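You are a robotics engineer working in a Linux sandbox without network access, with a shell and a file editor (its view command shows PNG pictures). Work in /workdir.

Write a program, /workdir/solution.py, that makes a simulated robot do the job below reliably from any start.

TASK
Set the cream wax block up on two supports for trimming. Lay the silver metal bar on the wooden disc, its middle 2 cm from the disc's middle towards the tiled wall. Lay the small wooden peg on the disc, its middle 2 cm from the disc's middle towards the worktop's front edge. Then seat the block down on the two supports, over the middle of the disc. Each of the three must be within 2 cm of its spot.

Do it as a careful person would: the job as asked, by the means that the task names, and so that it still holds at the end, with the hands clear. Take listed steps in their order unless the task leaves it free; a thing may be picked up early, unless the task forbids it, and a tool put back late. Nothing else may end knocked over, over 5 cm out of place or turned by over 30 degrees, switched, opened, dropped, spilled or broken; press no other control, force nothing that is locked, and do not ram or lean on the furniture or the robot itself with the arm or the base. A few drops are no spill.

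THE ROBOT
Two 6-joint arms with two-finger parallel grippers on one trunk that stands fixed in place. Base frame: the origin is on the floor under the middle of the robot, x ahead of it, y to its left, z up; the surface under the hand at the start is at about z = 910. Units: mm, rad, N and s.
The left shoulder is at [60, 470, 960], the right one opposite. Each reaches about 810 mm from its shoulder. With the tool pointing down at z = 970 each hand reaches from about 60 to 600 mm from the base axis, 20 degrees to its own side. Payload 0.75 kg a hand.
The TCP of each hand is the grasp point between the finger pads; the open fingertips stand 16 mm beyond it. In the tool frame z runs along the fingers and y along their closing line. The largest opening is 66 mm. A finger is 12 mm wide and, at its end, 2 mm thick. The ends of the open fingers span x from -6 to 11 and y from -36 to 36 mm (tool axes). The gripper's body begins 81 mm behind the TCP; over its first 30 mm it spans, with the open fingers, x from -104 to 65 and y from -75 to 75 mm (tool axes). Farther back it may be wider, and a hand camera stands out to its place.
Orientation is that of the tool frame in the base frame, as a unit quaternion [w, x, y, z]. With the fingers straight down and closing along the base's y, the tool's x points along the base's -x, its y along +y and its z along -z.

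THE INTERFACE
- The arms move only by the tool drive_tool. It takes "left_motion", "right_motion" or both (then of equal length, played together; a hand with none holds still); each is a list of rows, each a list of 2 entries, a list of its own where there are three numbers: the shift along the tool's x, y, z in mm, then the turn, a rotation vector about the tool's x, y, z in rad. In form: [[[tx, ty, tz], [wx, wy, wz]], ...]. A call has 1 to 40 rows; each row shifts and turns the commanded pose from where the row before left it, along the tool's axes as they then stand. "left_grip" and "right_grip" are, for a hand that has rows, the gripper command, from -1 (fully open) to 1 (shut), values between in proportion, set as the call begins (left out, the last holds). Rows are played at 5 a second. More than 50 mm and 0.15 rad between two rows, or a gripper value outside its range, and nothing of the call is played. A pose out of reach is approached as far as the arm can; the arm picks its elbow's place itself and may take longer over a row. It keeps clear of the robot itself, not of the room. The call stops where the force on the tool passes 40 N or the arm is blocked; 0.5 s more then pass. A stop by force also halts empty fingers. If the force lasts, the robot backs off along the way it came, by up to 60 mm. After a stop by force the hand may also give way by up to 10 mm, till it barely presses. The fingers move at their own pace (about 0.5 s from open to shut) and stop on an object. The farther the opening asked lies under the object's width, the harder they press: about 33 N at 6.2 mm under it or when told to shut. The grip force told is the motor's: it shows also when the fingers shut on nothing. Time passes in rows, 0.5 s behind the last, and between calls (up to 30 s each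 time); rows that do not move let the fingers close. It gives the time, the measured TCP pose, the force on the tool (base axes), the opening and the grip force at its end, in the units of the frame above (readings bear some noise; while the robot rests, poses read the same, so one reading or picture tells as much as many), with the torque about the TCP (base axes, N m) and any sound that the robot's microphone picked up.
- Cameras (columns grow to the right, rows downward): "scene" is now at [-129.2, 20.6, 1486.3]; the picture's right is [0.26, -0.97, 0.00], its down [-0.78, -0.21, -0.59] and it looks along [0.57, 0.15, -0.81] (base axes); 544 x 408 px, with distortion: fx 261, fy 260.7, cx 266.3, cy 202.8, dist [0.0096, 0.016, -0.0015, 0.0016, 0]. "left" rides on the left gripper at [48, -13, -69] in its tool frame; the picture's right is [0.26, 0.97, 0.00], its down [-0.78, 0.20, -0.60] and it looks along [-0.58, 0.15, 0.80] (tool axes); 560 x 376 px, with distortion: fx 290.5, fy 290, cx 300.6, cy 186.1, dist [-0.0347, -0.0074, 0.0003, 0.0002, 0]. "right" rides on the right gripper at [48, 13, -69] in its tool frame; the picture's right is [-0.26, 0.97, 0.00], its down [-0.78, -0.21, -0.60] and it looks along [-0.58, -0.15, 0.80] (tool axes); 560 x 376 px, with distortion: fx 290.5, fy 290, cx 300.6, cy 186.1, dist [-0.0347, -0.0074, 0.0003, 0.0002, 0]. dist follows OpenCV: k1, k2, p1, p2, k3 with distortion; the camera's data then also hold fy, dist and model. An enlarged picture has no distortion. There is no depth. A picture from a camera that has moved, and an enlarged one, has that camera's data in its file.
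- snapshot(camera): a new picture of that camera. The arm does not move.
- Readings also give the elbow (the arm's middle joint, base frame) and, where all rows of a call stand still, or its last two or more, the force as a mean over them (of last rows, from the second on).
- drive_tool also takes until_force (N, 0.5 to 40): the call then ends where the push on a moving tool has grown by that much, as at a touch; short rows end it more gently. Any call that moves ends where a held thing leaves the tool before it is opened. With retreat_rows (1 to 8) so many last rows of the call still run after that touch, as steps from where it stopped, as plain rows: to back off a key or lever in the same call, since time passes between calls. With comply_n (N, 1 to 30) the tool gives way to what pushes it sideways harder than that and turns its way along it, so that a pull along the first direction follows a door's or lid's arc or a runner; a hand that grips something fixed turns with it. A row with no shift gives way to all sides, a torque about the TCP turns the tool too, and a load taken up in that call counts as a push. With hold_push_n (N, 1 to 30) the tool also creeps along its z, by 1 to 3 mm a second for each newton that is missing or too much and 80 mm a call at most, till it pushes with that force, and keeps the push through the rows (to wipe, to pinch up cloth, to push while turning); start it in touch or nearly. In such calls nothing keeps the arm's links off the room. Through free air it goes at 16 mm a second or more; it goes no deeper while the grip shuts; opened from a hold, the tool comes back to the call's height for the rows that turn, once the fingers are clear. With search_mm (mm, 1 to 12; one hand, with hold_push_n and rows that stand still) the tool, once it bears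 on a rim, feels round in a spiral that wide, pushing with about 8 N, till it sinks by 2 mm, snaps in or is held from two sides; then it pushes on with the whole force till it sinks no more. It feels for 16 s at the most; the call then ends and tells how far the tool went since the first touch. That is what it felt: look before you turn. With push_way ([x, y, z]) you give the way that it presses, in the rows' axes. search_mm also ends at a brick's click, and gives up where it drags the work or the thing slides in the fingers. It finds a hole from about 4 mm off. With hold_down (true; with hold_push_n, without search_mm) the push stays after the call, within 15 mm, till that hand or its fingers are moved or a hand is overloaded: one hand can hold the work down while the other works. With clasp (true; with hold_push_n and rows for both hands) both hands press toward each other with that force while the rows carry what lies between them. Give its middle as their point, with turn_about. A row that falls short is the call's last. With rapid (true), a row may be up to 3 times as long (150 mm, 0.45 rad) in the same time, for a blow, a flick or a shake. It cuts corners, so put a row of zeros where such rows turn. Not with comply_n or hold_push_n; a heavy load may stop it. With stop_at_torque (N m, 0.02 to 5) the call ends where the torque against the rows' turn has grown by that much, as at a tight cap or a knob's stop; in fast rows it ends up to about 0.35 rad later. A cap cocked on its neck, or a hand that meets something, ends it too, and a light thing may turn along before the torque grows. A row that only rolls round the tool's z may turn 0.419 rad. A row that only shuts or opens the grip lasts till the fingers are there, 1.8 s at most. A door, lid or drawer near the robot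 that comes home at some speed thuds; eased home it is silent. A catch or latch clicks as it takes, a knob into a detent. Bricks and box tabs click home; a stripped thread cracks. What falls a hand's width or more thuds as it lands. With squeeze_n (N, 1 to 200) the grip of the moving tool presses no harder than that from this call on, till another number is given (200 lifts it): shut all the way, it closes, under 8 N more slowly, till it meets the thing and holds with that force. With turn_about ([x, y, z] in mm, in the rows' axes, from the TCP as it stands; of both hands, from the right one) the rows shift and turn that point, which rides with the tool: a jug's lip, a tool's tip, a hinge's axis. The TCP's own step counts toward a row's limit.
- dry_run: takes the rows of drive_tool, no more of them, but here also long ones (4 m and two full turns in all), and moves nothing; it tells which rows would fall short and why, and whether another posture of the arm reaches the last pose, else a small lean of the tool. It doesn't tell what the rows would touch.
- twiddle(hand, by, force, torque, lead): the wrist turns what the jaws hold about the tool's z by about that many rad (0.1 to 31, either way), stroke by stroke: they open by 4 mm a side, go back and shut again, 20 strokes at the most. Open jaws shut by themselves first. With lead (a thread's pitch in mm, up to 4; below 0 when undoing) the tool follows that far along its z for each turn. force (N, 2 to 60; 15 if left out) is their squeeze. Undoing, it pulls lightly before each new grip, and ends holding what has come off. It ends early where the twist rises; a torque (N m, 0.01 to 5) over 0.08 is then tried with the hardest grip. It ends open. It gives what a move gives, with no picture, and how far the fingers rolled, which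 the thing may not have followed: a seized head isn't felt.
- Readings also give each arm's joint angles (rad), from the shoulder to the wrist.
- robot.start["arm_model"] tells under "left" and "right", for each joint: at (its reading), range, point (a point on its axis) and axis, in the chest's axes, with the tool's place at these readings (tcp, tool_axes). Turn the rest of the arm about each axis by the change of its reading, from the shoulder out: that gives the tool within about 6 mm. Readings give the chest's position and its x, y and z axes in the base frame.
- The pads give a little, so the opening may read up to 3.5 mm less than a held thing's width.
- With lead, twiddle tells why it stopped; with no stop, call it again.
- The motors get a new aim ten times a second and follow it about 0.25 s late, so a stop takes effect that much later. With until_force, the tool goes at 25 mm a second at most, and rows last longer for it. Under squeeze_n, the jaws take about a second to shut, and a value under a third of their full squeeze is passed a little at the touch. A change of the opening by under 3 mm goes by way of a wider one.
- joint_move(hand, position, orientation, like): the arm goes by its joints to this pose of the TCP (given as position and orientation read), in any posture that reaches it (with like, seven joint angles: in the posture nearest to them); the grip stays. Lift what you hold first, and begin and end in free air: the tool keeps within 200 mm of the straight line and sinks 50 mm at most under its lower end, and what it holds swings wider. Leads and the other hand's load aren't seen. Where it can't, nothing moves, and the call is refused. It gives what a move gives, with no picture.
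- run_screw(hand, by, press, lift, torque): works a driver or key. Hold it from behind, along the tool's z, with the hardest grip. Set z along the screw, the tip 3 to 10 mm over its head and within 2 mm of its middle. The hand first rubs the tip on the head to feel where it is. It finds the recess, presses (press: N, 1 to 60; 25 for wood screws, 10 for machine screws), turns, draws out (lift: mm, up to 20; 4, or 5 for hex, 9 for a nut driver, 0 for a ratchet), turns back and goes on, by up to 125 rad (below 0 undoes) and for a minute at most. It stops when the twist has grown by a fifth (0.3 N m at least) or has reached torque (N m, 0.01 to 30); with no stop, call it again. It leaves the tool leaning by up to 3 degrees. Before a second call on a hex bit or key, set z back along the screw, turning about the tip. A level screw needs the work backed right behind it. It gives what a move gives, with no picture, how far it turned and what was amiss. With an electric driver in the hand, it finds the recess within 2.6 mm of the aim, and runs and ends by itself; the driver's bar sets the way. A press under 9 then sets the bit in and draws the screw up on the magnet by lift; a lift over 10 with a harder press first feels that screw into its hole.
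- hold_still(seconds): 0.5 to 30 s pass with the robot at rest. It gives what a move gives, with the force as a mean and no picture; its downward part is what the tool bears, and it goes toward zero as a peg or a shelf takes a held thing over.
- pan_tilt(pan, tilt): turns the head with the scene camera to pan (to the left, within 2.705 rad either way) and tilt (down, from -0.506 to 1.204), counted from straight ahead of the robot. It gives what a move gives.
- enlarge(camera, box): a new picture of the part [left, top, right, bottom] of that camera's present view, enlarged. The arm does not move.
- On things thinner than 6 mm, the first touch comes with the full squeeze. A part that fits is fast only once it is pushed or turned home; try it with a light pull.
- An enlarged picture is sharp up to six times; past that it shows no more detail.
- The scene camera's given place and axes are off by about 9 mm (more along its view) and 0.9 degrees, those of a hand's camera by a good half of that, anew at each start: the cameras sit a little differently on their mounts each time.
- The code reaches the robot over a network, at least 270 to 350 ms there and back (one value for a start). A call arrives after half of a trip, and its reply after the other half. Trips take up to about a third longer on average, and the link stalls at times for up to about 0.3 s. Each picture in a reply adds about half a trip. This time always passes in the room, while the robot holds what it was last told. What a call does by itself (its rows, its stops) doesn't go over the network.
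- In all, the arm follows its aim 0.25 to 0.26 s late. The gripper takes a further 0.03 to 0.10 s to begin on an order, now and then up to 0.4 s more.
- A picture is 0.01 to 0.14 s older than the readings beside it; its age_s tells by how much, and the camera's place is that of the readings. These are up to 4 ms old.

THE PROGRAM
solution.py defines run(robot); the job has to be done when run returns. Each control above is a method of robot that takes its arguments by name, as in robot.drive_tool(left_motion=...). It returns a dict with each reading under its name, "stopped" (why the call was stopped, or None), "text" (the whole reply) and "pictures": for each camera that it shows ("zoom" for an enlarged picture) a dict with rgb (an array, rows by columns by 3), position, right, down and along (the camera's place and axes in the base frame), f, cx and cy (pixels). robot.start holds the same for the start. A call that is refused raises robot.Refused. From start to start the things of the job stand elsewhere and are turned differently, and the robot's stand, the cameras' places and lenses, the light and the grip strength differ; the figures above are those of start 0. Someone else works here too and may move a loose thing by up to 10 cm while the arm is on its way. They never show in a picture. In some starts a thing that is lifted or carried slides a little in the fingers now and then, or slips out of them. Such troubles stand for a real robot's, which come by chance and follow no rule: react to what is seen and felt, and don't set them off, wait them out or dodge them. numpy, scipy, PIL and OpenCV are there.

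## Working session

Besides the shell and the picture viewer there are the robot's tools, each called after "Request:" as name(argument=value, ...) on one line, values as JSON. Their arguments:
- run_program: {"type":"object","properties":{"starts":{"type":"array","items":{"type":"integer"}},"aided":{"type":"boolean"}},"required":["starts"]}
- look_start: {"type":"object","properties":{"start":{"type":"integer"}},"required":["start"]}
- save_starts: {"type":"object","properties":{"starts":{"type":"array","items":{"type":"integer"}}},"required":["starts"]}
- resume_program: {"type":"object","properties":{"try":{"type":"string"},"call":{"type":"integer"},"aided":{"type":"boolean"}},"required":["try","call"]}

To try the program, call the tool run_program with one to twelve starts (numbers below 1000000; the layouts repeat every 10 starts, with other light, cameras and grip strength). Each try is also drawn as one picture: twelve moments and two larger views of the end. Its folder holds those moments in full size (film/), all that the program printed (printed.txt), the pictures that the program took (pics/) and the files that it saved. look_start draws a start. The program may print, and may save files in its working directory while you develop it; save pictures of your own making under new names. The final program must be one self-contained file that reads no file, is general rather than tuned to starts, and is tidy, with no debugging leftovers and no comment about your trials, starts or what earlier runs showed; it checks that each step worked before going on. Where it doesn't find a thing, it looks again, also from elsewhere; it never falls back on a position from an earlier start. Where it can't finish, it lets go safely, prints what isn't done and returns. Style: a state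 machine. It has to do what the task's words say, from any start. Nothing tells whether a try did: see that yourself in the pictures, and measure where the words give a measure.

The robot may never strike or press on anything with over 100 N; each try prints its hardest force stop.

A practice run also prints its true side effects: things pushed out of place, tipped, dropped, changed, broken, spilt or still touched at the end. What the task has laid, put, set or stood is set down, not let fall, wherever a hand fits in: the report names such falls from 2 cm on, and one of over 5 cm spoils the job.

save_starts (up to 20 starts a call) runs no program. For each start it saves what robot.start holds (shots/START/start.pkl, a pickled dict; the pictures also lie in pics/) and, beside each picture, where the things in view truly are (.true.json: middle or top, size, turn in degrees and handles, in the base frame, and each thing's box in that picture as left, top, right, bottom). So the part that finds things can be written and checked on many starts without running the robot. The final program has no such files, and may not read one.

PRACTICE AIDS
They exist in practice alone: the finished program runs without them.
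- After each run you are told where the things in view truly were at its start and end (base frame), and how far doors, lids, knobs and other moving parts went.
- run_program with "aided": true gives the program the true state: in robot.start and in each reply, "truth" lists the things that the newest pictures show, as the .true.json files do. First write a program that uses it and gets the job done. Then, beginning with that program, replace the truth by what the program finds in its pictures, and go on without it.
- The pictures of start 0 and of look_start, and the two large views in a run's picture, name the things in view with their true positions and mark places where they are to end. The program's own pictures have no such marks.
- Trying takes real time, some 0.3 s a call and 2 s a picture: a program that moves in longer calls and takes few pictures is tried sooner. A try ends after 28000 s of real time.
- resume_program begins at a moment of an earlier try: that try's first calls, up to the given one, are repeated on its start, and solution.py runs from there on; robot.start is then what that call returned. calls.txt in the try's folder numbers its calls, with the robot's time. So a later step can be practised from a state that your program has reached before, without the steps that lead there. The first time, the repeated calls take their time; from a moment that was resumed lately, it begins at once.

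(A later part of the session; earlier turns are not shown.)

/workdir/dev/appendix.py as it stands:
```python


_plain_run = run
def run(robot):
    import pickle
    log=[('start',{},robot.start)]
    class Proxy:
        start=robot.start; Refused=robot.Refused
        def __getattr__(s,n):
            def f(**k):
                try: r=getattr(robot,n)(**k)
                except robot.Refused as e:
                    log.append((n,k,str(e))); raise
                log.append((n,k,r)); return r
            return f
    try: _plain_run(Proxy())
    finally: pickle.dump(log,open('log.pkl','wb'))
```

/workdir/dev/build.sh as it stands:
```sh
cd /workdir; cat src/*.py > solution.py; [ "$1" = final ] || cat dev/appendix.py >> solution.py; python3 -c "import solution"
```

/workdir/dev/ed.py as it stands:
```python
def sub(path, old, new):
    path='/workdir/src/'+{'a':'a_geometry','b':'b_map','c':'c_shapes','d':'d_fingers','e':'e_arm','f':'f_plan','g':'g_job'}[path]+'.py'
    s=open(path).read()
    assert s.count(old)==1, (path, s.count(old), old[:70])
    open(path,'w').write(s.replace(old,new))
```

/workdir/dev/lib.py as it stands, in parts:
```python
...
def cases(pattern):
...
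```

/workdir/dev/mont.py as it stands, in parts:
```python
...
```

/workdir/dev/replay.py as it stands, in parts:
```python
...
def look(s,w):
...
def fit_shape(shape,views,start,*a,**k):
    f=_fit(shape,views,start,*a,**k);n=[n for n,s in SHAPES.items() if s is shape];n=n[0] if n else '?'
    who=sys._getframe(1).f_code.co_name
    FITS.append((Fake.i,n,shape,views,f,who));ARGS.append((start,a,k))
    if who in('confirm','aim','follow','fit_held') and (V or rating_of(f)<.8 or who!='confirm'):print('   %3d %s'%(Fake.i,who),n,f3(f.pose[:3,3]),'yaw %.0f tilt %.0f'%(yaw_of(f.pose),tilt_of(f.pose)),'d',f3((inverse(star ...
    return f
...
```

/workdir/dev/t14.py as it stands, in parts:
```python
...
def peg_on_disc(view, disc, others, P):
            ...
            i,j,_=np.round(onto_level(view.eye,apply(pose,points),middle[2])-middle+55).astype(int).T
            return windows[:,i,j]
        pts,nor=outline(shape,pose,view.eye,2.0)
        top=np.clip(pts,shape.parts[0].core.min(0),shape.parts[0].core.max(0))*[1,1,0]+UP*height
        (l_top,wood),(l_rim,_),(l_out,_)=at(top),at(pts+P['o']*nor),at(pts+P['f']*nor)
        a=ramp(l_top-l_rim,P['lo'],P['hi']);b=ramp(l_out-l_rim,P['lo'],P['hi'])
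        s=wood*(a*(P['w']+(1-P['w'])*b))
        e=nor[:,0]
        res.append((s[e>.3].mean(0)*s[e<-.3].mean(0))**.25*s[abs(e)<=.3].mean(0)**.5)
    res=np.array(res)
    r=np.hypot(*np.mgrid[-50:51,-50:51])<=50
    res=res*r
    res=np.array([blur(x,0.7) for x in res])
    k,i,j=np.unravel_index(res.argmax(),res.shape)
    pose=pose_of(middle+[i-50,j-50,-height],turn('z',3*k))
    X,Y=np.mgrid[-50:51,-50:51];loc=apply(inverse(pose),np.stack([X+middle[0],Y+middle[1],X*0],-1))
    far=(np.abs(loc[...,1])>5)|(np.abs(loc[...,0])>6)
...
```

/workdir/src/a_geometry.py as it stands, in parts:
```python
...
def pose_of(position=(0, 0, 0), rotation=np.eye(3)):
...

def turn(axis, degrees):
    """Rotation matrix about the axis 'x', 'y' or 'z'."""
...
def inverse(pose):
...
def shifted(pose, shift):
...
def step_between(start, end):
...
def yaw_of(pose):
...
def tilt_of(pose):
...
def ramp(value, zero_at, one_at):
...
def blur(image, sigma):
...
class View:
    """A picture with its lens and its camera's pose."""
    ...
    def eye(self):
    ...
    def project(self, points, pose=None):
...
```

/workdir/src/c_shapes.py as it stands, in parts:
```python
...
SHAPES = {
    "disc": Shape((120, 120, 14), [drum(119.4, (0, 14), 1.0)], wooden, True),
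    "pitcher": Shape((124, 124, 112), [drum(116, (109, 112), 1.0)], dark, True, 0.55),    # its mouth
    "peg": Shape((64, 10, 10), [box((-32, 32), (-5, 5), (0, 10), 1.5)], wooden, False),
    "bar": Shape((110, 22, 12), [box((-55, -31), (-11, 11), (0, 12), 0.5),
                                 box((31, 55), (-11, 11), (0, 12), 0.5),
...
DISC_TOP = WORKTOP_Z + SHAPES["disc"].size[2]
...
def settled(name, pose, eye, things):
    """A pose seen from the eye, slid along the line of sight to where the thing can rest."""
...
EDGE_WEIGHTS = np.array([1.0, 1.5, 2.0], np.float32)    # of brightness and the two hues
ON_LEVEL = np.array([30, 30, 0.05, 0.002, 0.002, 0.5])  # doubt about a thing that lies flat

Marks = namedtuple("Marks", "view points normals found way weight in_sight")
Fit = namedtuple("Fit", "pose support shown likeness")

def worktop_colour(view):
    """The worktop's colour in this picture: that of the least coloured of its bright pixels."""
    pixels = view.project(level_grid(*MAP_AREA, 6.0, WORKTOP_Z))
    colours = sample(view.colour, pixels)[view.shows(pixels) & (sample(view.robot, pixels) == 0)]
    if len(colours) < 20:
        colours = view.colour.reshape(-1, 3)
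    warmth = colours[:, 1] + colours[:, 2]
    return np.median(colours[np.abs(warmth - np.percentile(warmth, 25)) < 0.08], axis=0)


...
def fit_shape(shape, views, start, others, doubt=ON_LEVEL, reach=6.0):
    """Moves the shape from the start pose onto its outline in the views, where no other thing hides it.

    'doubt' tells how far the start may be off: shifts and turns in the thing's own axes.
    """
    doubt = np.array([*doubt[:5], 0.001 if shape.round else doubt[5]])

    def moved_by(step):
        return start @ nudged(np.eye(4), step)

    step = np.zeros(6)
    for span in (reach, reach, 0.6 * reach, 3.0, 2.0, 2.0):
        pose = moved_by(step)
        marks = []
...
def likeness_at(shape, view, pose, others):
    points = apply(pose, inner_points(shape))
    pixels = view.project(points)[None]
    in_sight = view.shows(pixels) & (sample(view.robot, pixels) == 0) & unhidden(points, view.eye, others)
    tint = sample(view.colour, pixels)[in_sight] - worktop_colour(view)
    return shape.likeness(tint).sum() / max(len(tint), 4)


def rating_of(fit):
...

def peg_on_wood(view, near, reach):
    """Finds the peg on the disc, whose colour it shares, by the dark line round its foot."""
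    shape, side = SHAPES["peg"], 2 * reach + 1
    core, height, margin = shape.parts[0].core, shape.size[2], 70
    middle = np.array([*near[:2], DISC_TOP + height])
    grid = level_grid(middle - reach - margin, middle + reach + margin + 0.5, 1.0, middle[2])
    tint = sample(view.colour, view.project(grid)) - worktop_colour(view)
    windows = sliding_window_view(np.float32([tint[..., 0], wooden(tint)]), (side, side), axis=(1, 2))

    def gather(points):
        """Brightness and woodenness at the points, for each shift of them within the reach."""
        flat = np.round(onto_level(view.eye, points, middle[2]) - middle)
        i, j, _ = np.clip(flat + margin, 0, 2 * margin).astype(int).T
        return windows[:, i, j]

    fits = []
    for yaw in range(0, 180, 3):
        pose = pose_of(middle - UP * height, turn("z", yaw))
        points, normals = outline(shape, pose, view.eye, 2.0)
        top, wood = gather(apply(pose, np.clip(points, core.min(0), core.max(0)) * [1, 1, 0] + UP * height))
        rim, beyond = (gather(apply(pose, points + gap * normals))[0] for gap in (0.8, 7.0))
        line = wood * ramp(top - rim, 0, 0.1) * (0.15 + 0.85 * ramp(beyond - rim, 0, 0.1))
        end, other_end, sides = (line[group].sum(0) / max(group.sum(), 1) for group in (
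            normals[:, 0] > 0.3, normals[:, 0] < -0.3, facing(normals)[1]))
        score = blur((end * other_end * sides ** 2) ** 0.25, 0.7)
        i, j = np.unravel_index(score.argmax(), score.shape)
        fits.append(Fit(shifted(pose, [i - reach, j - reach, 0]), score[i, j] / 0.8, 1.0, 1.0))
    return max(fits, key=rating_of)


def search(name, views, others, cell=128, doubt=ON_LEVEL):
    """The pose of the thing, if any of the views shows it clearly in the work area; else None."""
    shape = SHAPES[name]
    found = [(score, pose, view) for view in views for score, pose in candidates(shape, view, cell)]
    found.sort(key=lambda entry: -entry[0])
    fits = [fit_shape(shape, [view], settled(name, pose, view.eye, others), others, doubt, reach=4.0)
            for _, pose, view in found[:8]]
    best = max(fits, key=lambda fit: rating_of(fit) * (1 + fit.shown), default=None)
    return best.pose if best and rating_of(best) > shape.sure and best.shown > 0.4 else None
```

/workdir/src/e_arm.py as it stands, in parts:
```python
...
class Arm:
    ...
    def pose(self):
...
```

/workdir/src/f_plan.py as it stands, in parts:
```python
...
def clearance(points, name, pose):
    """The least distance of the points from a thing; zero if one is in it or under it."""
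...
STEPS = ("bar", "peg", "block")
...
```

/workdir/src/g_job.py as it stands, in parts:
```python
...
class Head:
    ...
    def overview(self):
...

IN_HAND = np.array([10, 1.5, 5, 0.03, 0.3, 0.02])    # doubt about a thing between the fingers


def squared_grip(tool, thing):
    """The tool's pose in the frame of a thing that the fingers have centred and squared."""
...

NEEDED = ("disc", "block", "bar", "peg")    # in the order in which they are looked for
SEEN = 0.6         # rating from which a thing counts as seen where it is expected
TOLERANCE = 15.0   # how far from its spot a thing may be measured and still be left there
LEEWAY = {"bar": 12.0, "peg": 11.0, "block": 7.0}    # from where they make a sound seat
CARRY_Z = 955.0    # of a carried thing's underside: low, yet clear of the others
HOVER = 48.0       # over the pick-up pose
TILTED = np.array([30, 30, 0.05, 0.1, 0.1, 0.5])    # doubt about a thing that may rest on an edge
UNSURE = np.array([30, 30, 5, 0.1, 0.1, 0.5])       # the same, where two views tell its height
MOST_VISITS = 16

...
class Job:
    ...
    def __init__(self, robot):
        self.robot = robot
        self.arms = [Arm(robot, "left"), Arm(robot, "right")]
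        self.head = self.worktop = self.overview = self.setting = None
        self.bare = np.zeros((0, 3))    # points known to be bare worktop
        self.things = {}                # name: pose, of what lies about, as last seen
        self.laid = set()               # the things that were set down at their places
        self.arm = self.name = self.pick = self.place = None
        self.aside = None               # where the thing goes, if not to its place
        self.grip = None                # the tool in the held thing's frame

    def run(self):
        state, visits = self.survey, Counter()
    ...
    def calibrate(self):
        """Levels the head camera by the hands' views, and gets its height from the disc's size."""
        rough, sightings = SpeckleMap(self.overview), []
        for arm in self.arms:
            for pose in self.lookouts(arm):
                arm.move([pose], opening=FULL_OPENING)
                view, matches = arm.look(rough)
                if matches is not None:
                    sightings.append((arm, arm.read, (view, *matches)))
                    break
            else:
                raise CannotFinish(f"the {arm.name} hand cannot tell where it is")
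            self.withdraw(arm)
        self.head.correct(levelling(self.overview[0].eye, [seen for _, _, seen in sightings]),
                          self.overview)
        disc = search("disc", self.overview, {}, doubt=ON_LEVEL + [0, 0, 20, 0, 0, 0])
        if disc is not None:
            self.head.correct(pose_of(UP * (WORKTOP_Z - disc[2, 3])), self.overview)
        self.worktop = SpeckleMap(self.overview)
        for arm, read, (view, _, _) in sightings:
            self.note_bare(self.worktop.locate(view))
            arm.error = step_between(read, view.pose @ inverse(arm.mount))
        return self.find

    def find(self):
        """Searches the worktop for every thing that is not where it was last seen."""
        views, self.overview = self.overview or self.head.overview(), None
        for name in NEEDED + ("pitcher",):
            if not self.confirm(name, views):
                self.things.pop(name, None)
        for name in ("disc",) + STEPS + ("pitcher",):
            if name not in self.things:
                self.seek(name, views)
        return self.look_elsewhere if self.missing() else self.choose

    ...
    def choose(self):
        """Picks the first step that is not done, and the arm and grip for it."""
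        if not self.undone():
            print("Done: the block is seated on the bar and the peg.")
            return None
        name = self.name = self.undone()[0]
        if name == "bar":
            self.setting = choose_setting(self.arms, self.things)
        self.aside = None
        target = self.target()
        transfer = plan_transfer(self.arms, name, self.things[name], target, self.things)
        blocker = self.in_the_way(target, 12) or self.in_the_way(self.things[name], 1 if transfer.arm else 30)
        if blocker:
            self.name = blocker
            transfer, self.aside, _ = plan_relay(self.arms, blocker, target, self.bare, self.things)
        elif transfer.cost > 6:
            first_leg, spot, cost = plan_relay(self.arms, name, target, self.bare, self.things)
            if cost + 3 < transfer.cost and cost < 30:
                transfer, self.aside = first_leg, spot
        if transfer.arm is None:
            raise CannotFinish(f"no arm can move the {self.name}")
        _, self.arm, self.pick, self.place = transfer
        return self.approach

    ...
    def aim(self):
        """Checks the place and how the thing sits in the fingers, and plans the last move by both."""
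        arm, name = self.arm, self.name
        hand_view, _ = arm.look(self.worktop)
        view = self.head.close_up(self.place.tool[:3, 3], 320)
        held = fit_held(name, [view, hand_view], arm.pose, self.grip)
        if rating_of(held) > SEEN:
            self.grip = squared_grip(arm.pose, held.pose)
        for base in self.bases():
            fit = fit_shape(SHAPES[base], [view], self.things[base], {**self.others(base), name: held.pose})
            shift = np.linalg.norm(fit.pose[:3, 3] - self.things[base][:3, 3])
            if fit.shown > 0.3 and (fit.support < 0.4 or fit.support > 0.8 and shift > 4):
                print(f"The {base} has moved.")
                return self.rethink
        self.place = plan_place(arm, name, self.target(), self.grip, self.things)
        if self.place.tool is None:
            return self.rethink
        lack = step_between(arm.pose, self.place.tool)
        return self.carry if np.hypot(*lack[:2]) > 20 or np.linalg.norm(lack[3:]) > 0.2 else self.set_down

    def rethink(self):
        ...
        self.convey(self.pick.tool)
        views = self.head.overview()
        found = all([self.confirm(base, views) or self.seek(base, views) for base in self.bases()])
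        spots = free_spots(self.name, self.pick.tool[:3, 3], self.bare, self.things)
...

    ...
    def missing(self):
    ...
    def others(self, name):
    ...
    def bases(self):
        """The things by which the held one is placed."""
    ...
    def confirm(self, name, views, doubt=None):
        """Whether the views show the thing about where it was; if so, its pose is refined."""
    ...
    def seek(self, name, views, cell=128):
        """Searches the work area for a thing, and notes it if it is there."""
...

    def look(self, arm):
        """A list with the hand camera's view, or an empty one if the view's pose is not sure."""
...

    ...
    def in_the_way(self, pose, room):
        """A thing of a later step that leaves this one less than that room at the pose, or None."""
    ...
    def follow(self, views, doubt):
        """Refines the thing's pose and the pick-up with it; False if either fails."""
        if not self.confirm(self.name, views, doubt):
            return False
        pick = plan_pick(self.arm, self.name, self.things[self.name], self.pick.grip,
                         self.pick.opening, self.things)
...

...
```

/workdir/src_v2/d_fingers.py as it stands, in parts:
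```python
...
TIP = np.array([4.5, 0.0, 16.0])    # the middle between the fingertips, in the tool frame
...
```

View /workdir/pics/m.png

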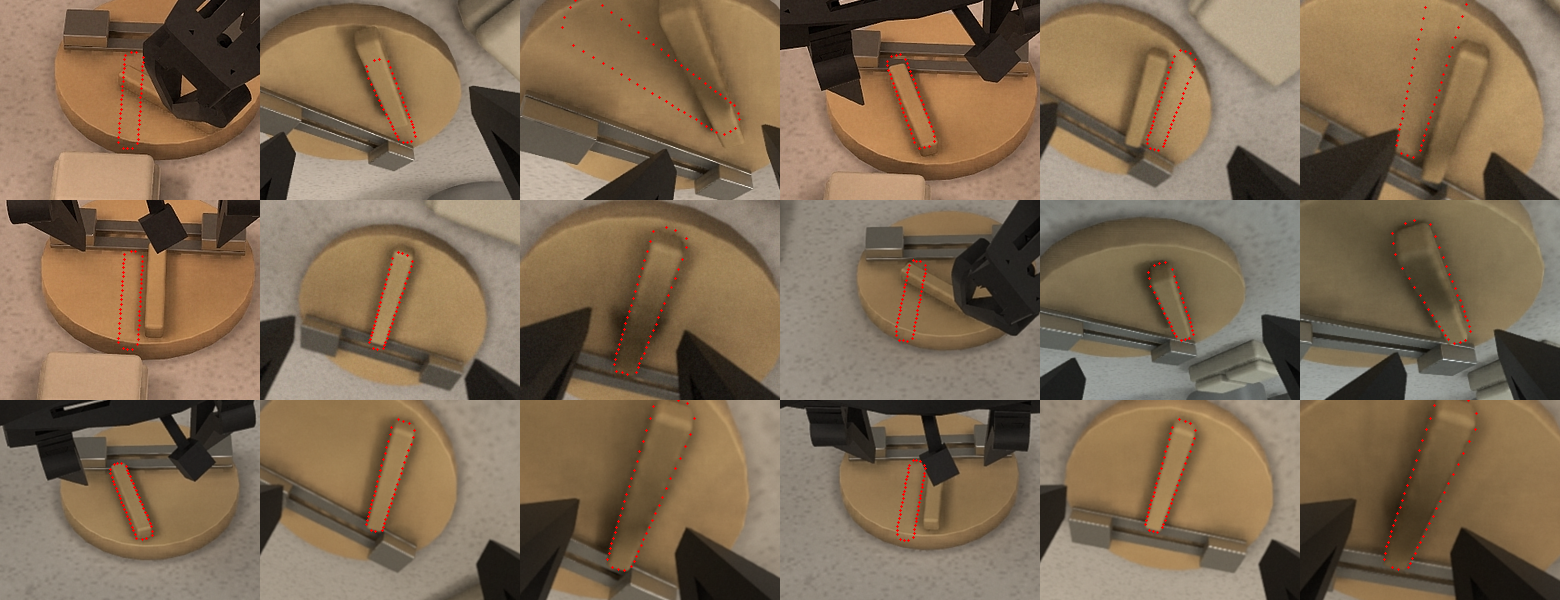

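```bash
cd /workdir/dev && python3 - <<'E'
s=open('t14.py').read()
s=s.replace("res.append((s[e>.3].mean(0)*s[e<-.3].mean(0))**.25*s[abs(e)<=.3].mean(0)**.5)",
"c=P['c'];sd=abs(e)<=.3;res.append(np.prod([s[g].mean(0)+c for g in(e>.3,e<-.3,sd&(nor[:,1]>0),sd&(nor[:,1]<0))],0)**.25-c)")
open('t16.py','w').write(s)
E
python3 t16.py "[dict(o=.8,f=7,lo=lo,hi=hi,w=w,c=c) for c in(.1,.4) for lo,hi in((0,.1),(-.02,.06)) for w in(0.15,.4)]"
```

```text
{'o': 0.8, 'f': 7, 'lo': 0, 'hi': 0.1, 'w': 0.15, 'c': 0.1} [50.16 50.92 55.37] [47.24 58.91 63.39] [1.71 1.95 2.8  2.84 4.52] neg [35.15 37.96]
{'o': 0.8, 'f': 7, 'lo': 0, 'hi': 0.1, 'w': 0.4, 'c': 0.1} [56.69 57.72 63.96] [50.54 63.44 66.06] [1.43 4.45 6.95 7.83 8.86] neg [36.77 40.2 ]
{'o': 0.8, 'f': 7, 'lo': -0.02, 'hi': 0.06, 'w': 0.15, 'c': 0.1} [56.72 58.3  66.79] [54.13 64.71 67.06] [0.8  2.64 3.84 4.64 4.96] neg [42.54 45.12]
{'o': 0.8, 'f': 7, 'lo': -0.02, 'hi': 0.06, 'w': 0.4, 'c': 0.1} [67.55 69.45 73.07] [57.51 69.53 71.09] [3.66 3.89 4.22 7.19 9.84] neg [46.98 49.59]
{'o': 0.8, 'f': 7, 'lo': 0, 'hi': 0.1, 'w': 0.15, 'c': 0.4} [57.3  57.89 60.41] [52.36 61.79 63.78] [0.37 1.7  5.06 5.23 5.87] neg [41.29 43.21]
{'o': 0.8, 'f': 7, 'lo': 0, 'hi': 0.1, 'w': 0.4, 'c': 0.4} [61.88 62.44 65.86] [54.78 64.3  66.36] [1.53 5.71 7.23 7.43 9.14] neg [42.97 45.25]
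{'o': 0.8, 'f': 7, 'lo': -0.02, 'hi': 0.06, 'w': 0.15, 'c': 0.4} [62.51 63.12 69.08] [57.49 66.03 67.56] [2.61 3.5  3.53 5.92 6.27] neg [47.05 49.06]
{'o': 0.8, 'f': 7, 'lo': -0.02, 'hi': 0.06, 'w': 0.4, 'c': 0.4} [70.08 71.61 74.49] [60.03 69.74 71.98] [4.35 4.47 4.98 6.87 9.96] neg [50.37 52.65]
```

```bash
cd /workdir && cat > /tmp/e.py <<'E'
from ed import sub
sub('c','''        line = wood * ramp(top - rim, 0, 0.1) * (0.15 + 0.85 * ramp(beyond - rim, 0, 0.1))
        end, other_end, sides = (line[group].sum(0) / max(group.sum(), 1) for group in (
            normals[:, 0] > 0.3, normals[:, 0] < -0.3, facing(normals)[1]))
        score = blur((end * other_end * sides ** 2) ** 0.25, 0.7)
        i, j = np.unravel_index(score.argmax(), score.shape)
        fits.append(Fit(shifted(pose, [i - reach, j - reach, 0]), score[i, j] / 0.8, 1.0, 1.0))
''','''        line = wood * ramp(top - rim, -0.02, 0.06) * (0.4 + 0.6 * ramp(beyond - rim, -0.02, 0.06))
        edges = [group & (sign * normals[:, axis] > 0)
                 for axis, group in enumerate(facing(normals)) for sign in (1, -1)]
        score = blur(np.prod([line[edge].sum(0) / max(edge.sum(), 1) for edge in edges], 0) ** 0.25, 0.7)
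        i, j = np.unravel_index(score.argmax(), score.shape)
        fits.append(Fit(shifted(pose, [i - reach, j - reach, 0]), score[i, j], 1.0, 1.0))
''')
sub('c','''    return shape.likeness(tint).sum() / max(len(tint), 4)''','''    return (shape.likeness(tint).sum() + 0.5) / (len(tint) + 1)''')
sub('g','''    fits = []
    for pitch, slide in itertools.product((0, 7, -7, 14, -14, 21, -21, 28, -28),
                                          ((0, 0, 0), (9, 0, 0), (-9, 0, 0), (0, 0, -7))):
        swung = tool @ pose_of(TIP, turn("y", pitch)) @ pose_of(-TIP)
        fits.append(fit_shape(SHAPES[name], views, swung @ inverse(grip) @ pose_of(slide), {}, IN_HAND))
        if rating_of(fits[-1]) > 0.85:
            break
    return max(fits, key=rating_of)
''','''    unturned = fit_shape(SHAPES[name], views, tool @ inverse(grip), {}, IN_HAND * [1, 1, 1, 1, 0.02, 1])
    best = unturned
    for pitch, slide in itertools.product((0, 7, -7, 14, -14, 21, -21, 28, -28),
                                          ((0, 0, 0), (9, 0, 0), (-9, 0, 0), (0, 0, -7))):
        if rating_of(best) > 0.88:
            break
        swung = tool @ pose_of(TIP, turn("y", pitch)) @ pose_of(-TIP)
        fit = fit_shape(SHAPES[name], views, swung @ inverse(grip) @ pose_of(slide), {}, IN_HAND)
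        best = max(best, fit, key=rating_of)
    return best if rating_of(best) > rating_of(unturned) + 0.06 else unturned
''')
E
PYTHONPATH=dev python3 /tmp/e.py
cd dev; cat > t17.py <<'E'
from lib import *
seen=set()
for d,i,n,who,views,start,a,f in cases('*'):
    if who=='fit_held' and (d,i) not in seen:
        seen.add((d,i));V=views()
        u=fit_shape(SHAPES[n],V,start,{},IN_HAND*[1,1,1,1,.02,1]);g=fit_shape(SHAPES[n],V,start,{},IN_HAND)
        def s(f): st=step_between(np.eye(4),inverse(start)@f.pose);return '%.2f %5.1f %5.1f %5.1f p%5.1f'%(rating_of(f),*st[:3],np.degrees(st[4]))
        print(d[2:],'%3d %-5s'%(i,n),s(u),'|',s(g))
E
python3 t17.py | sort -k3,3 -s
```

```text
7_start22  34 bar   0.92  -2.0  -0.5   1.6 p  0.2 | 0.92  -2.0  -0.5   1.5 p  0.6
7_start23  32 bar   0.83  -1.6   0.1   0.1 p  0.5 | 0.94  -2.5   0.2  -0.0 p  3.3
7_start24  44 bar   0.93  -3.4  -0.3   1.6 p  0.0 | 0.93  -3.4  -0.3   1.6 p  0.1
8_start21  31 bar   0.86  -1.5   0.3   1.7 p  0.1 | 0.88  -1.6   0.0   2.3 p  0.9
8_start25  33 bar   0.91  -1.3   0.4   1.0 p  0.0 | 0.91  -1.3   0.4   1.0 p  0.1
8_start26  34 bar   0.94  -3.8  -0.6   0.9 p  0.0 | 0.95  -3.8  -0.6   0.9 p  0.0
8_start27  31 bar   0.93   1.7   0.7   1.7 p  0.1 | 0.93   1.7   0.7   1.7 p  0.2
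8_start28  33 bar   0.84   0.3  -0.4   1.6 p  0.5 | 0.95  -0.3   0.7   0.7 p  3.1
8_start29  33 bar   0.95  -3.8  -0.0   0.5 p  0.1 | 0.98  -3.9   0.5   1.3 p  1.2
9_start27  31 bar   0.93   1.0  -0.6   1.2 p  0.1 | 0.94   1.0  -0.6   1.2 p  0.2
9_start28  30 bar   0.49   0.1  -1.2  -0.7 p  0.1 | 0.41   0.9  -0.8   1.1 p -3.4
9_start30  30 bar   0.96  -1.7   0.6   2.3 p  0.2 | 0.95  -1.8   0.5   2.4 p  0.4
9_start34  31 bar   0.94  -0.1  -0.8   1.4 p  0.3 | 0.94  -0.4  -0.8   1.7 p  0.9
9_start34  50 bar   0.95  -1.1   1.2   0.9 p  0.4 | 0.95  -1.2   1.1   1.1 p  0.9
0_start35  31 bar   0.97  -1.8  -0.7   1.1 p  0.1 | 0.97  -1.8  -0.7   1.1 p  0.2
0_start39  31 bar   0.95  -3.6   0.2   2.0 p  0.2 | 0.95  -3.7   0.2   2.0 p  0.4
7_start22  80 block 0.95   0.5   0.4   0.3 p -0.0 | 0.95   0.5   0.4   0.3 p -0.0
7_start23  73 block 0.93   0.9   0.4  -7.2 p -0.6 | 0.99   2.1   0.0  -7.1 p -3.5
7_start24  87 block 0.96   1.6   0.3   1.2 p -0.2 | 0.96   1.7   0.3   1.2 p -0.3
8_start21  75 block 0.87  -0.1   0.0   0.9 p  0.2 | 0.86  -0.3  -0.0   1.0 p  0.3
8_start25  74 block 0.95  -0.5   0.3   0.8 p  0.2 | 0.96  -0.6   0.3   0.8 p  0.3
8_start26  76 block 0.99  -1.2   0.5   0.7 p  0.3 | 0.99  -1.3   0.5   0.7 p  0.8
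8_start27  74 block 0.95  -2.4  -0.2  -2.0 p -0.1 | 0.95  -2.3  -0.2  -2.0 p -0.2
8_start28  75 block 0.94  -0.4   0.3   1.1 p  0.2 | 0.95  -0.4   0.2   1.3 p  1.2
8_start29  83 block 0.98  -1.3   0.6 -10.1 p  0.6 | 0.98  -1.7   0.6  -9.9 p  1.8
9_start27  81 block 0.96  -1.0  -0.0   0.4 p  0.5 | 0.96  -1.2  -0.0   0.5 p  1.0
9_start27 111 block 0.98   0.8  -0.4   0.5 p  0.1 | 0.98   0.7  -0.4   0.6 p  0.2
9_start27 130 block 0.93   0.4   0.3   0.8 p  0.1 | 0.93   0.4   0.2   0.8 p  0.2
9_start28  69 block 0.95  -0.0   0.1   0.5 p  0.2 | 0.95  -0.1   0.1   0.5 p  0.4
9_start30  69 block 0.98  -0.4   0.2   1.3 p  0.3 | 0.98  -0.5   0.2   1.4 p  0.5
9_start34 102 block 0.99  -0.8   0.5   1.1 p  0.2 | 0.98  -0.9   0.5   1.1 p  0.4
7_start22  57 peg   0.99  -1.7   0.2   1.2 p -0.1 | 0.99  -1.6   0.2   1.2 p -0.4
7_start23  52 peg   0.97  -1.4  -0.1   0.3 p  0.1 | 0.98  -1.4  -0.1   0.3 p  0.4
7_start24  66 peg   1.00   0.2   0.1   1.2 p  0.0 | 1.00   0.1   0.1   1.2 p  0.1
8_start21  53 peg   0.99   0.2   0.2   2.1 p  0.0 | 0.74   1.2   0.5  -1.8 p -8.6
8_start25  52 peg   0.98  -0.8  -0.1   0.7 p  0.1 | 0.98  -0.9  -0.2   0.5 p  0.7
8_start26  55 peg   0.81   0.1   0.5  -2.5 p -0.0 | 0.87  -0.3   0.4  -1.2 p  2.8
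8_start27  52 peg   0.98   1.0  -0.1   2.3 p -0.1 | 0.87   1.0  -0.4   0.7 p -3.8
8_start28  53 peg   1.00   0.7   0.0   1.5 p -0.0 | 0.98   0.8  -0.1   1.6 p -0.9
8_start29  55 peg   0.97   0.4  -0.1  -0.5 p  0.0 | 0.97   0.4  -0.1  -0.5 p  0.0
9_start27  50 peg   0.94   1.2  -0.2  -0.4 p -0.0 | 0.96   1.2  -0.1  -0.0 p -0.8
9_start28  50 peg   1.00   0.4   0.1   1.4 p -0.0 | 1.00   0.4   0.1   1.4 p -0.2
9_start30  49 peg   0.64  -0.4   1.0  -1.0 p -0.0 | 0.85   0.3   0.5   1.2 p -5.1
9_start34  79 peg   0.97   0.3   0.3   1.6 p -0.1 | 0.84  -0.0   0.8  -1.9 p  6.6
0_start35  50 peg   0.79  -0.2   0.0   1.1 p  0.0 | 0.79  -0.3   0.0   1.0 p  0.3
0_start35  70 peg   0.79   2.4  -0.1   0.6 p  0.0 | 0.89   1.8  -0.2   0.5 p  1.5
0_start35  80 peg   0.91  -1.0   0.0   0.7 p  0.0 | 0.82  -1.0   0.1   0.8 p  0.5
0_start35  90 peg   0.99  -0.1  -0.3  -0.1 p -0.0 | 0.99   0.1  -0.3  -0.2 p -0.2
0_start35 111 peg   1.00  -0.6   0.2  -0.2 p  0.0 | 1.00  -1.3   0.1   0.5 p  0.9
0_start35 132 peg   0.99  -0.6   0.0   1.5 p  0.0 | 0.99  -0.7   0.0   1.2 p  1.1
0_start39  54 peg   0.72  -0.4  -0.1   1.3 p  0.0 | 0.74  -0.5  -0.1   1.4 p  0.2
0_start39  73 peg   0.89   0.6  -0.2   1.3 p  0.0 | 0.87   0.4  -0.2   1.4 p  0.1
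0_start39  96 peg   0.86   1.1   0.1   1.0 p  0.0 | 0.86   0.9   0.1   1.2 p  0.2
0_start39 118 peg   0.79  -0.0   0.1   1.2 p  0.0 | 0.78   0.1   0.1   1.2 p  0.8
```

```bash
cd /workdir && python3 dev/replay.py runs/009_start28 -d30 | sed -n 1,30p; cat runs/009_start28/printed.txt | head
```

```text
    13 look l 559 [19.3 -7.0 0.7] [-0.0 -1.8 4.6]
    17 look r 507 [22.1 -11.1 8.5] [-2.5 -0.4 0.6]
18 t29 choose disc[530.7 108.4 910.0]-0 bar[403.3 -65.8 910.0]90 peg[406.4 199.6 910.0]89 block[479.5 274.9 910.0]-0 pitcher[535.8 434.8 910.0]-0
18 t29 approach bar left pick [403.7 -23.2 930.9] (h-90 l22 r0) place [546.9 151.7 944.9] (h-85 l22 r-0) aside=False
    21 look l 207 [13.2 -10.9 -0.2] [0.8 0.3 3.8]
    23 look l 122 [12.8 -11.3 0.4] [0.5 0.4 3.7]
    29 look l 122 [15.0 -11.1 -0.5] [1.1 0.7 3.8]
    30 fit_held bar [552.7 108.2 956.7] yaw -86 tilt 4 d [0.9 -0.8 1.1] sup 0.41 shown 0.84 like 0.92
    30 fit_held bar [553.4 101.4 953.6] yaw -85 tilt 2 d [-1.2 -0.6 -2.0] sup 0.37 shown 0.87 like 0.96
    30 fit_held bar [553.1 118.3 954.5] yaw -85 tilt 5 d [-0.1 0.6 -1.1] sup 0.22 shown 0.82 like 0.76
    30 fit_held bar [553.7 110.6 948.9] yaw -85 tilt 10 d [-1.3 0.5 0.4] sup 0.95 shown 0.84 like 0.90
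    30 aim disc [530.7 108.3 910.0] yaw -0 tilt 0 d [-0.0 -0.1 0.0] sup 1.00 shown 0.73 like 1.00
30 t74 set_down [546.6 155.3 943.1] (h-85 l32 r0)
38 t90 choose disc[530.6 108.3 910.0]-0 peg[406.4 199.6 910.0]89 block[479.5 274.9 910.0]-0 pitcher[535.8 434.8 910.0]-0 bar[550.3 109.5 924.0]-85
38 t90 approach peg left pick [406.4 197.0 929.7] (h-91 l8 r0) place [509.9 104.9 943.9] (h-85 l8 r3) aside=False
    41 look l 262 [15.9 -9.7 0.2] [1.0 -0.6 3.7]
    43 look l 137 [15.6 -9.8 0.0] [0.8 -0.7 3.6]
    49 look l 110 [15.1 -11.6 0.6] [0.7 -0.6 4.0]
    50 fit_held peg [510.9 107.8 958.8] yaw -85 tilt 3 d [0.4 0.1 1.4] sup 1.00 shown 0.63 like 1.00
    50 aim disc [530.7 108.3 910.0] yaw -0 tilt 0 d [0.0 0.0 0.0] sup 1.00 shown 0.69 like 1.00
    50 aim bar [552.1 109.8 924.0] yaw -87 tilt 0 d [-0.2 1.8 -0.0] sup 0.93 shown 0.69 like 0.79
50 t111 set_down [510.1 103.7 942.5] (h-85 l8 r3)
    57 confirm peg [508.4 106.5 924.0] yaw -85 tilt 0 d [0.2 -1.9 -0.0] sup 0.70 shown 1.00 like 1.00
57 t126 choose disc[530.3 108.1 910.0]-0 block[479.5 274.9 910.0]-0 pitcher[535.8 434.8 910.0]-0 bar[550.1 109.4 924.0]-85 peg[508.4 106.5 924.0]-85
57 t126 approach block left pick [480.2 274.9 932.0] (h-0 l16 r-0) place [524.8 106.5 958.6] (h-85 l16 r6) aside=False
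    60 look l 232 [16.7 -8.9 1.9] [-0.6 -0.7 3.3]
    62 look l 203 [16.6 -9.3 1.8] [-0.6 -0.7 3.2]
    68 look l 118 [14.5 -11.6 0.5] [0.5 -0.1 3.9]
    69 fit_held block [525.1 105.9 958.2] yaw -84 tilt 7 d [-0.1 0.1 0.5] sup 0.95 shown 0.81 like 1.00
    69 aim disc [530.3 108.1 910.0] yaw -0 tilt 0 d [-0.1 0.0 0.0] sup 1.00 shown 0.61 like 1.00
Done: the block is seated on the bar and the peg.
```

View /workdir/pics/m.png

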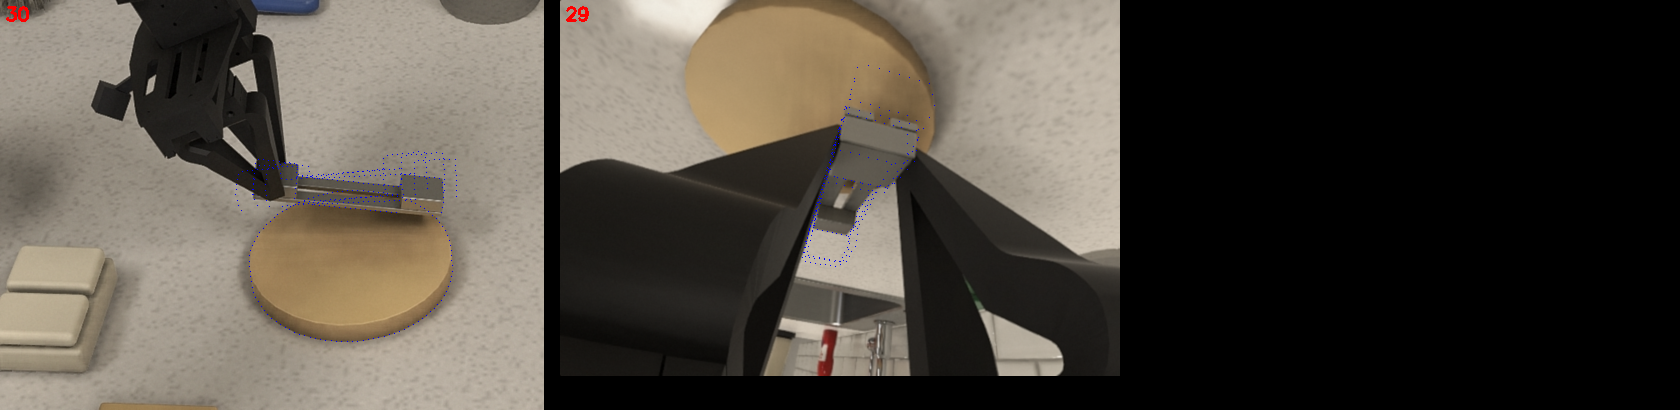

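```bash
cd /workdir && cp -r src src_v3 && cat > /tmp/e.py <<'E'
from ed import sub
sub('g','''        self.grip = None                # the tool in the held thing's frame
''','''        self.grip = None                # the tool in the held thing's frame
        self.rechecked = False          # whether its place was seen unhidden since the pick-up
''')
sub('g','''        views, self.overview = self.overview or self.head.overview(), None
        for name in NEEDED + ("pitcher",):
            if not self.confirm(name, views):
                self.things.pop(name, None)
        for name in ("disc",) + STEPS + ("pitcher",):
            if name not in self.things:
                self.seek(name, views)
        return''','''        views, self.overview = self.overview or self.head.overview(), None
        lost = {name: self.things.pop(name) for name in list(self.things) if not self.confirm(name, views)}
        for name in NEEDED + ("pitcher",):
            if name not in self.things:
                self.seek(name, views, lost)
        return''')
sub('g','''NEEDED = ("disc", "block", "bar", "peg")    # in the order in which they are looked for
''','''NEEDED = ("disc",) + STEPS
''')
sub('g','''        self.aside = None
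        target = self.target()''','''        self.aside, self.rechecked = None, False
        target = self.target()''')
sub('g','''        for base in self.bases():
            fit = fit_shape(SHAPES[base], [view], self.things[base], {**self.others(base), name: held.pose})
            shift = np.linalg.norm(fit.pose[:3, 3] - self.things[base][:3, 3])
            if fit.shown > 0.3 and (fit.support < 0.4 or fit.support > 0.8 and shift > 4):
                print(f"The {base} has moved.")
                return self.rethink
''','''        if not self.rechecked and any(self.seems_moved(base, view, held.pose) for base in self.bases()):
            print(f"Looking again: the place for the {name} seems to have moved.")
            return self.rethink
''')
sub('g','''        views = self.head.overview()
        found = all(''','''        views, self.rechecked = self.head.overview(), True
        found = all(''')
E
PYTHONPATH=dev python3 /tmp/e.py; grep -n "def confirm" -A 26 src/g_job.py | head -5
```

```text
321:    def confirm(self, name, views, doubt=None):
322-        """Whether the views show the thing about where it was; if so, its pose is refined."""
323-        if name not in self.things:
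324-            return False
325-        pose = self.things[name]
```

```bash
cd /workdir && cat > /tmp/e.py <<'E'
from ed import sub
sub('g','''        lost = {name: self.things.pop(name) for name in list(self.things) if not self.confirm(name, views)}
        for name in NEEDED + ("pitcher",):
            if name not in self.things:
                self.seek(name, views, lost)
''','''        for name in NEEDED + ("pitcher",):
            if not (self.confirm(name, views) or self.seek(name, views)):
                self.things.pop(name, None)
''')
sub('g','''NEEDED = ("disc",) + STEPS
''','''NEEDED = ("disc", "block", "bar", "peg")    # in the order in which they are looked for
''')
s=open('/workdir/src/g_job.py').read()
a=s.index('    def confirm(self');b=s.index('    def look(self, arm)')
s=s[:a]+'''    def refine(self, name, views, doubt):
        """Fits the thing's outline near where it was last seen; False if it is not there."""
        fit = fit_shape(SHAPES[name], views, self.things[name], self.others(name), doubt)
        return self.note(name, fit.pose if rating_of(fit) > SEEN else None)

    def confirm(self, name, views):
        """Whether views with the hands clear show the thing about where it was, or the block on it."""
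        if name not in self.things:
            return False
        pose = self.things[name]
        if blends_in(name, pose):
            return self.under_block(name) or self.note(name, peg_on_wood(views, pose[:3, 3], 12))
        return self.refine(name, views, doubt_about(pose)) or self.under_block(name)

    def seek(self, name, views, cell=128):
        """Searches the work area for a thing; False if it is not there."""
        pose = search(name, views, self.others(name), cell)
        found = self.note(name, pose)
        if name == "peg" and "disc" in self.things and (not found or blends_in(name, pose)):
            found |= self.note(name, peg_on_wood(views, self.things["disc"][:3, 3], 55))
        return found

    def note(self, name, pose):
        if pose is not None:
            self.things[name] = pose
        return pose is not None

    def under_block(self, name):
        if name not in ("bar", "peg") or "block" not in self.things:
            return False
        block, pose = self.things["block"], self.things[name]
        return block[2, 3] > pose[2, 3] + 2 and clearance(pose[None, :3, 3], "block", block) < 5

    def seems_moved(self, name, view, held):
        """Whether a thing that is plain to see, past the held one, is no longer where it was."""
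        pose = self.things[name]
        if blends_in(name, pose):
            return False
        fit = fit_shape(SHAPES[name], [view], pose, {**self.others(name), self.name: held})
        shift = np.linalg.norm(fit.pose[:3, 3] - pose[:3, 3])
        return fit.shown > 0.3 and (fit.support < 0.4 or fit.support > 0.8 and shift > 5)

'''+s[b:]
open('/workdir/src/g_job.py','w').write(s)
sub('g','''        if not self.confirm(self.name, views, doubt):
            return False
''','''        if not self.refine(self.name, views, doubt) and not blends_in(self.name, self.things[self.name]):
            return False
''')
sub('g','''        blocker = self.in_the_way(target, 12) or self.in_the_way(self.things[name], 1 if transfer.arm else 30)
''','''        blocker = "block" if self.under_block("bar") or self.under_block("peg") else (
            self.in_the_way(target, 12) or self.in_the_way(self.things[name], 1 if transfer.arm else 30))
''')
sub('g','''SEEN = 0.6         # rating from which a thing counts as seen where it is expected
''','')
sub('g','''TILTED = np.array([30, 30, 0.05, 0.1, 0.1, 0.5])    # doubt about a thing that may rest on an edge
UNSURE = np.array([30, 30, 5, 0.1, 0.1, 0.5])       # the same, where two views tell its height
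''','')
sub('c','''ON_LEVEL = np.array([30, 30, 0.05, 0.002, 0.002, 0.5])  # doubt about a thing that lies flat
''','''SEEN = 0.6    # rating from which a thing counts as seen where it is expected

# Doubts: how far a pose may be off, as shifts and turns in the thing's own axes.
ON_LEVEL = np.array([30, 30, 0.05, 0.002, 0.002, 0.5])    # it lies flat
TILTED = np.array([30, 30, 0.05, 0.1, 0.1, 0.5])          # it rests on an edge
UNSURE = np.array([30, 30, 5, 0.1, 0.1, 0.5])             # two views are to tell its height too
IN_HAND = np.array([10, 1.5, 5, 0.03, 0.3, 0.02])         # it is between the fingers
''')
sub('g','''IN_HAND = np.array([10, 1.5, 5, 0.03, 0.3, 0.02])    # doubt about a thing between the fingers


''','')
sub('c','''def worktop_colour(view):''','''def doubt_about(pose):
    return TILTED if tilt_of(pose) > 1 else ON_LEVEL


def worktop_colour(view):''')
sub('c','''    """Moves the shape from the start pose onto its outline in the views, where no other thing hides it.

    'doubt' tells how far the start may be off: shifts and turns in the thing's own axes.
    """
''','''    """Moves the shape from the start pose onto its outline in the views, where nothing hides it."""
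''')
sub('c','''def search(name, views, others, cell=128, doubt=ON_LEVEL):''','''def search(name, views, others, cell=128, height_doubt=0.0):''')
sub('c','''    fits = [fit_shape(shape, [view], settled(name, pose, view.eye, others), others, doubt, reach=4.0)
            for _, pose, view in found[:8]]
''','''    fits = []
    for _, pose, view in found[:8]:
        pose = settled(name, pose, view.eye, others)
        doubt = doubt_about(pose) + [0, 0, height_doubt, 0, 0, 0]
        fits.append(fit_shape(shape, [view], pose, others, doubt, reach=4.0))
''')
sub('g','''search("disc", self.overview, {}, doubt=ON_LEVEL + [0, 0, 20, 0, 0, 0])''','''search("disc", self.overview, {}, height_doubt=20)''')
sub('c','''def peg_on_wood(view, near, reach):
    """Finds the peg on the disc, whose colour it shares, by the dark line round its foot."""
    shape, side = SHAPES["peg"], 2 * reach + 1
''','''def blends_in(name, pose):
    """The peg has the disc's colour, so that on the disc its outline is faint."""
    return name == "peg" and abs(pose[2, 3] - DISC_TOP) < 3


def peg_on_wood(views, near, reach):
    """The pose of the peg on the disc, by the dark line round its foot; None if there is none."""
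    view = min(views, key=lambda view: np.linalg.norm(view.project(near) / view.size - 0.5))
    shape, side = SHAPES["peg"], 2 * reach + 1
''')
sub('c','''    fits = []
    for yaw in range(0, 180, 3):''','''    best, best_score = None, SEEN
    for yaw in range(0, 180, 3):''')
sub('c','''        fits.append(Fit(shifted(pose, [i - reach, j - reach, 0]), score[i, j], 1.0, 1.0))
    return max(fits, key=rating_of)
''','''        if score[i, j] > best_score:
            best, best_score = shifted(pose, [i - reach, j - reach, 0]), score[i, j]
    return best
''')
E
PYTHONPATH=dev python3 /tmp/e.py
sed -i "s/who in('confirm','aim','follow','fit_held')/who in('confirm','aim','follow','fit_held','refine','seems_moved')/g; s/or who!='confirm'/or who not in('confirm','refine')/" dev/replay.py
cd dev; cat > t18.py <<'E'
from lib import *
import lib
data=pickle.load(open('/workdir/dev/pegs.pkl','rb'))
def mk(dd):
    v=View.__new__(View);v.__dict__.update(dd);return v
_b=blur;M=[0]
def b(i,s):
    r=_b(i,s)
    if s==.7:M[0]=max(M[0],r.max())
    return r
lib.blur=b
for d,i,who,rgb,vd,disc,oth in data:
    if who!='confirm':continue
    v=mk(vd);r=[]
    for near,reach in((oth['peg'][:3,3],12),(disc[:3,3],55)):
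        M[0]=0;t=time.time();p=peg_on_wood([v],near,reach)
        r.append('%.2f '%M[0]+('None' if p is None else '%.1f %.1f %.0f'%(*p[:2,3],yaw_of(p))))
    print(d,i,r,'%.1f'%(time.time()-t))
N=[]
for d,i,n,who,views,start,a,f in cases('*'):
    if who in('confirm',) and n=='disc' and 'peg' in a[0] and (a[0]['peg'][2,3]<920 or a[0]['block'][2,3]>920):
        M[0]=0;peg_on_wood(views(),f[0][:3,3],55);N.append((int(a[0]['block'][2,3]>920),round(float(M[0]),2)))
print(sorted(N))
E
python3 t18.py
```

```text
007_start22 66 ['0.66 571.9 175.2 96', '0.66 571.8 175.1 96'] 0.3
007_start23 60 ['0.78 461.9 147.5 90', '0.73 461.6 147.8 87'] 0.3
007_start24 73 ['0.71 576.1 162.8 93', '0.70 576.1 162.6 93'] 0.3
008_start21 60 ['0.74 622.1 226.8 108', '0.74 621.8 227.1 108'] 0.3
008_start25 59 ['0.78 422.5 39.2 93', '0.78 422.8 39.2 93'] 0.3
008_start26 62 ['0.69 557.1 127.4 102', '0.70 557.3 127.5 102'] 0.3
008_start27 60 ['0.71 550.2 -151.6 87', '0.71 549.5 -152.3 87'] 0.3
008_start28 60 ['0.73 505.0 106.0 96', '0.71 504.3 106.1 96'] 0.3
008_start29 62 ['0.70 464.9 42.0 96', '0.70 465.6 42.7 96'] 0.3
009_start27 58 ['0.68 553.2 -153.3 87', '0.69 553.8 -153.1 84'] 0.3
009_start27 118 ['0.71 554.1 -152.3 84', '0.71 554.0 -152.3 84'] 0.3
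009_start28 57 ['0.66 508.3 105.9 96', '0.65 508.3 106.1 96'] 0.3
009_start30 56 ['0.68 553.2 178.4 99', '0.68 553.0 178.3 99'] 0.3
009_start34 87 ['0.68 552.3 151.2 105', '0.69 552.7 151.2 105'] 0.3
010_start35 58 ['0.75 413.1 12.7 54', '0.74 413.6 13.1 54'] 0.3
010_start35 98 ['0.70 428.9 30.2 18', '0.72 428.7 30.1 18'] 0.3
010_start35 118 ['0.74 427.3 14.3 0', '0.72 427.1 13.5 0'] 0.3
010_start35 139 ['0.78 423.1 16.7 135', '0.75 423.1 16.3 135'] 0.3
010_start39 61 ['0.83 450.8 56.6 54', '0.82 451.7 56.9 54'] 0.4
010_start39 81 ['0.75 452.0 66.4 21', '0.78 451.9 65.9 21'] 0.3
010_start39 104 ['0.75 453.0 49.8 0', '0.80 453.1 50.7 0'] 0.3
010_start39 126 ['0.77 447.8 58.0 135', '0.73 447.2 58.6 135'] 0.3
[(0, 0.47), (0, 0.47), (0, 0.48), (0, 0.48), (0, 0.49), (0, 0.49), (0, 0.5), (0, 0.5), (0, 0.5), (0, 0.5), (0, 0.5), (0, 0.51), (0, 0.51), (0, 0.51), (0, 0.51), (1, 0.56), (1, 0.56), (1, 0.56), (1, 0.57), (1, 0.57), (1, 0.58), (1, 0.58), (1, 0.58), (1, 0.59), (1, 0.59), (1, 0.59), (1, 0.6), (1, 0.6), (1, 0.6)]
```

```bash
cd /workdir && cat > /tmp/e.py <<'E'
from ed import sub
sub('c','best, best_score = None, SEEN','best, best_score = None, 0.57')
sub('g','''                    view = self.look(arm)
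                    for name in self.missing():
                        self.seek(name, view, cell=64)
''','''                    for view, name in itertools.product(self.look(arm), self.missing()):
                        self.seek(name, [view], cell=64)
''')
E
PYTHONPATH=dev python3 /tmp/e.py; sh dev/build.sh
```

```text
(no output)
```

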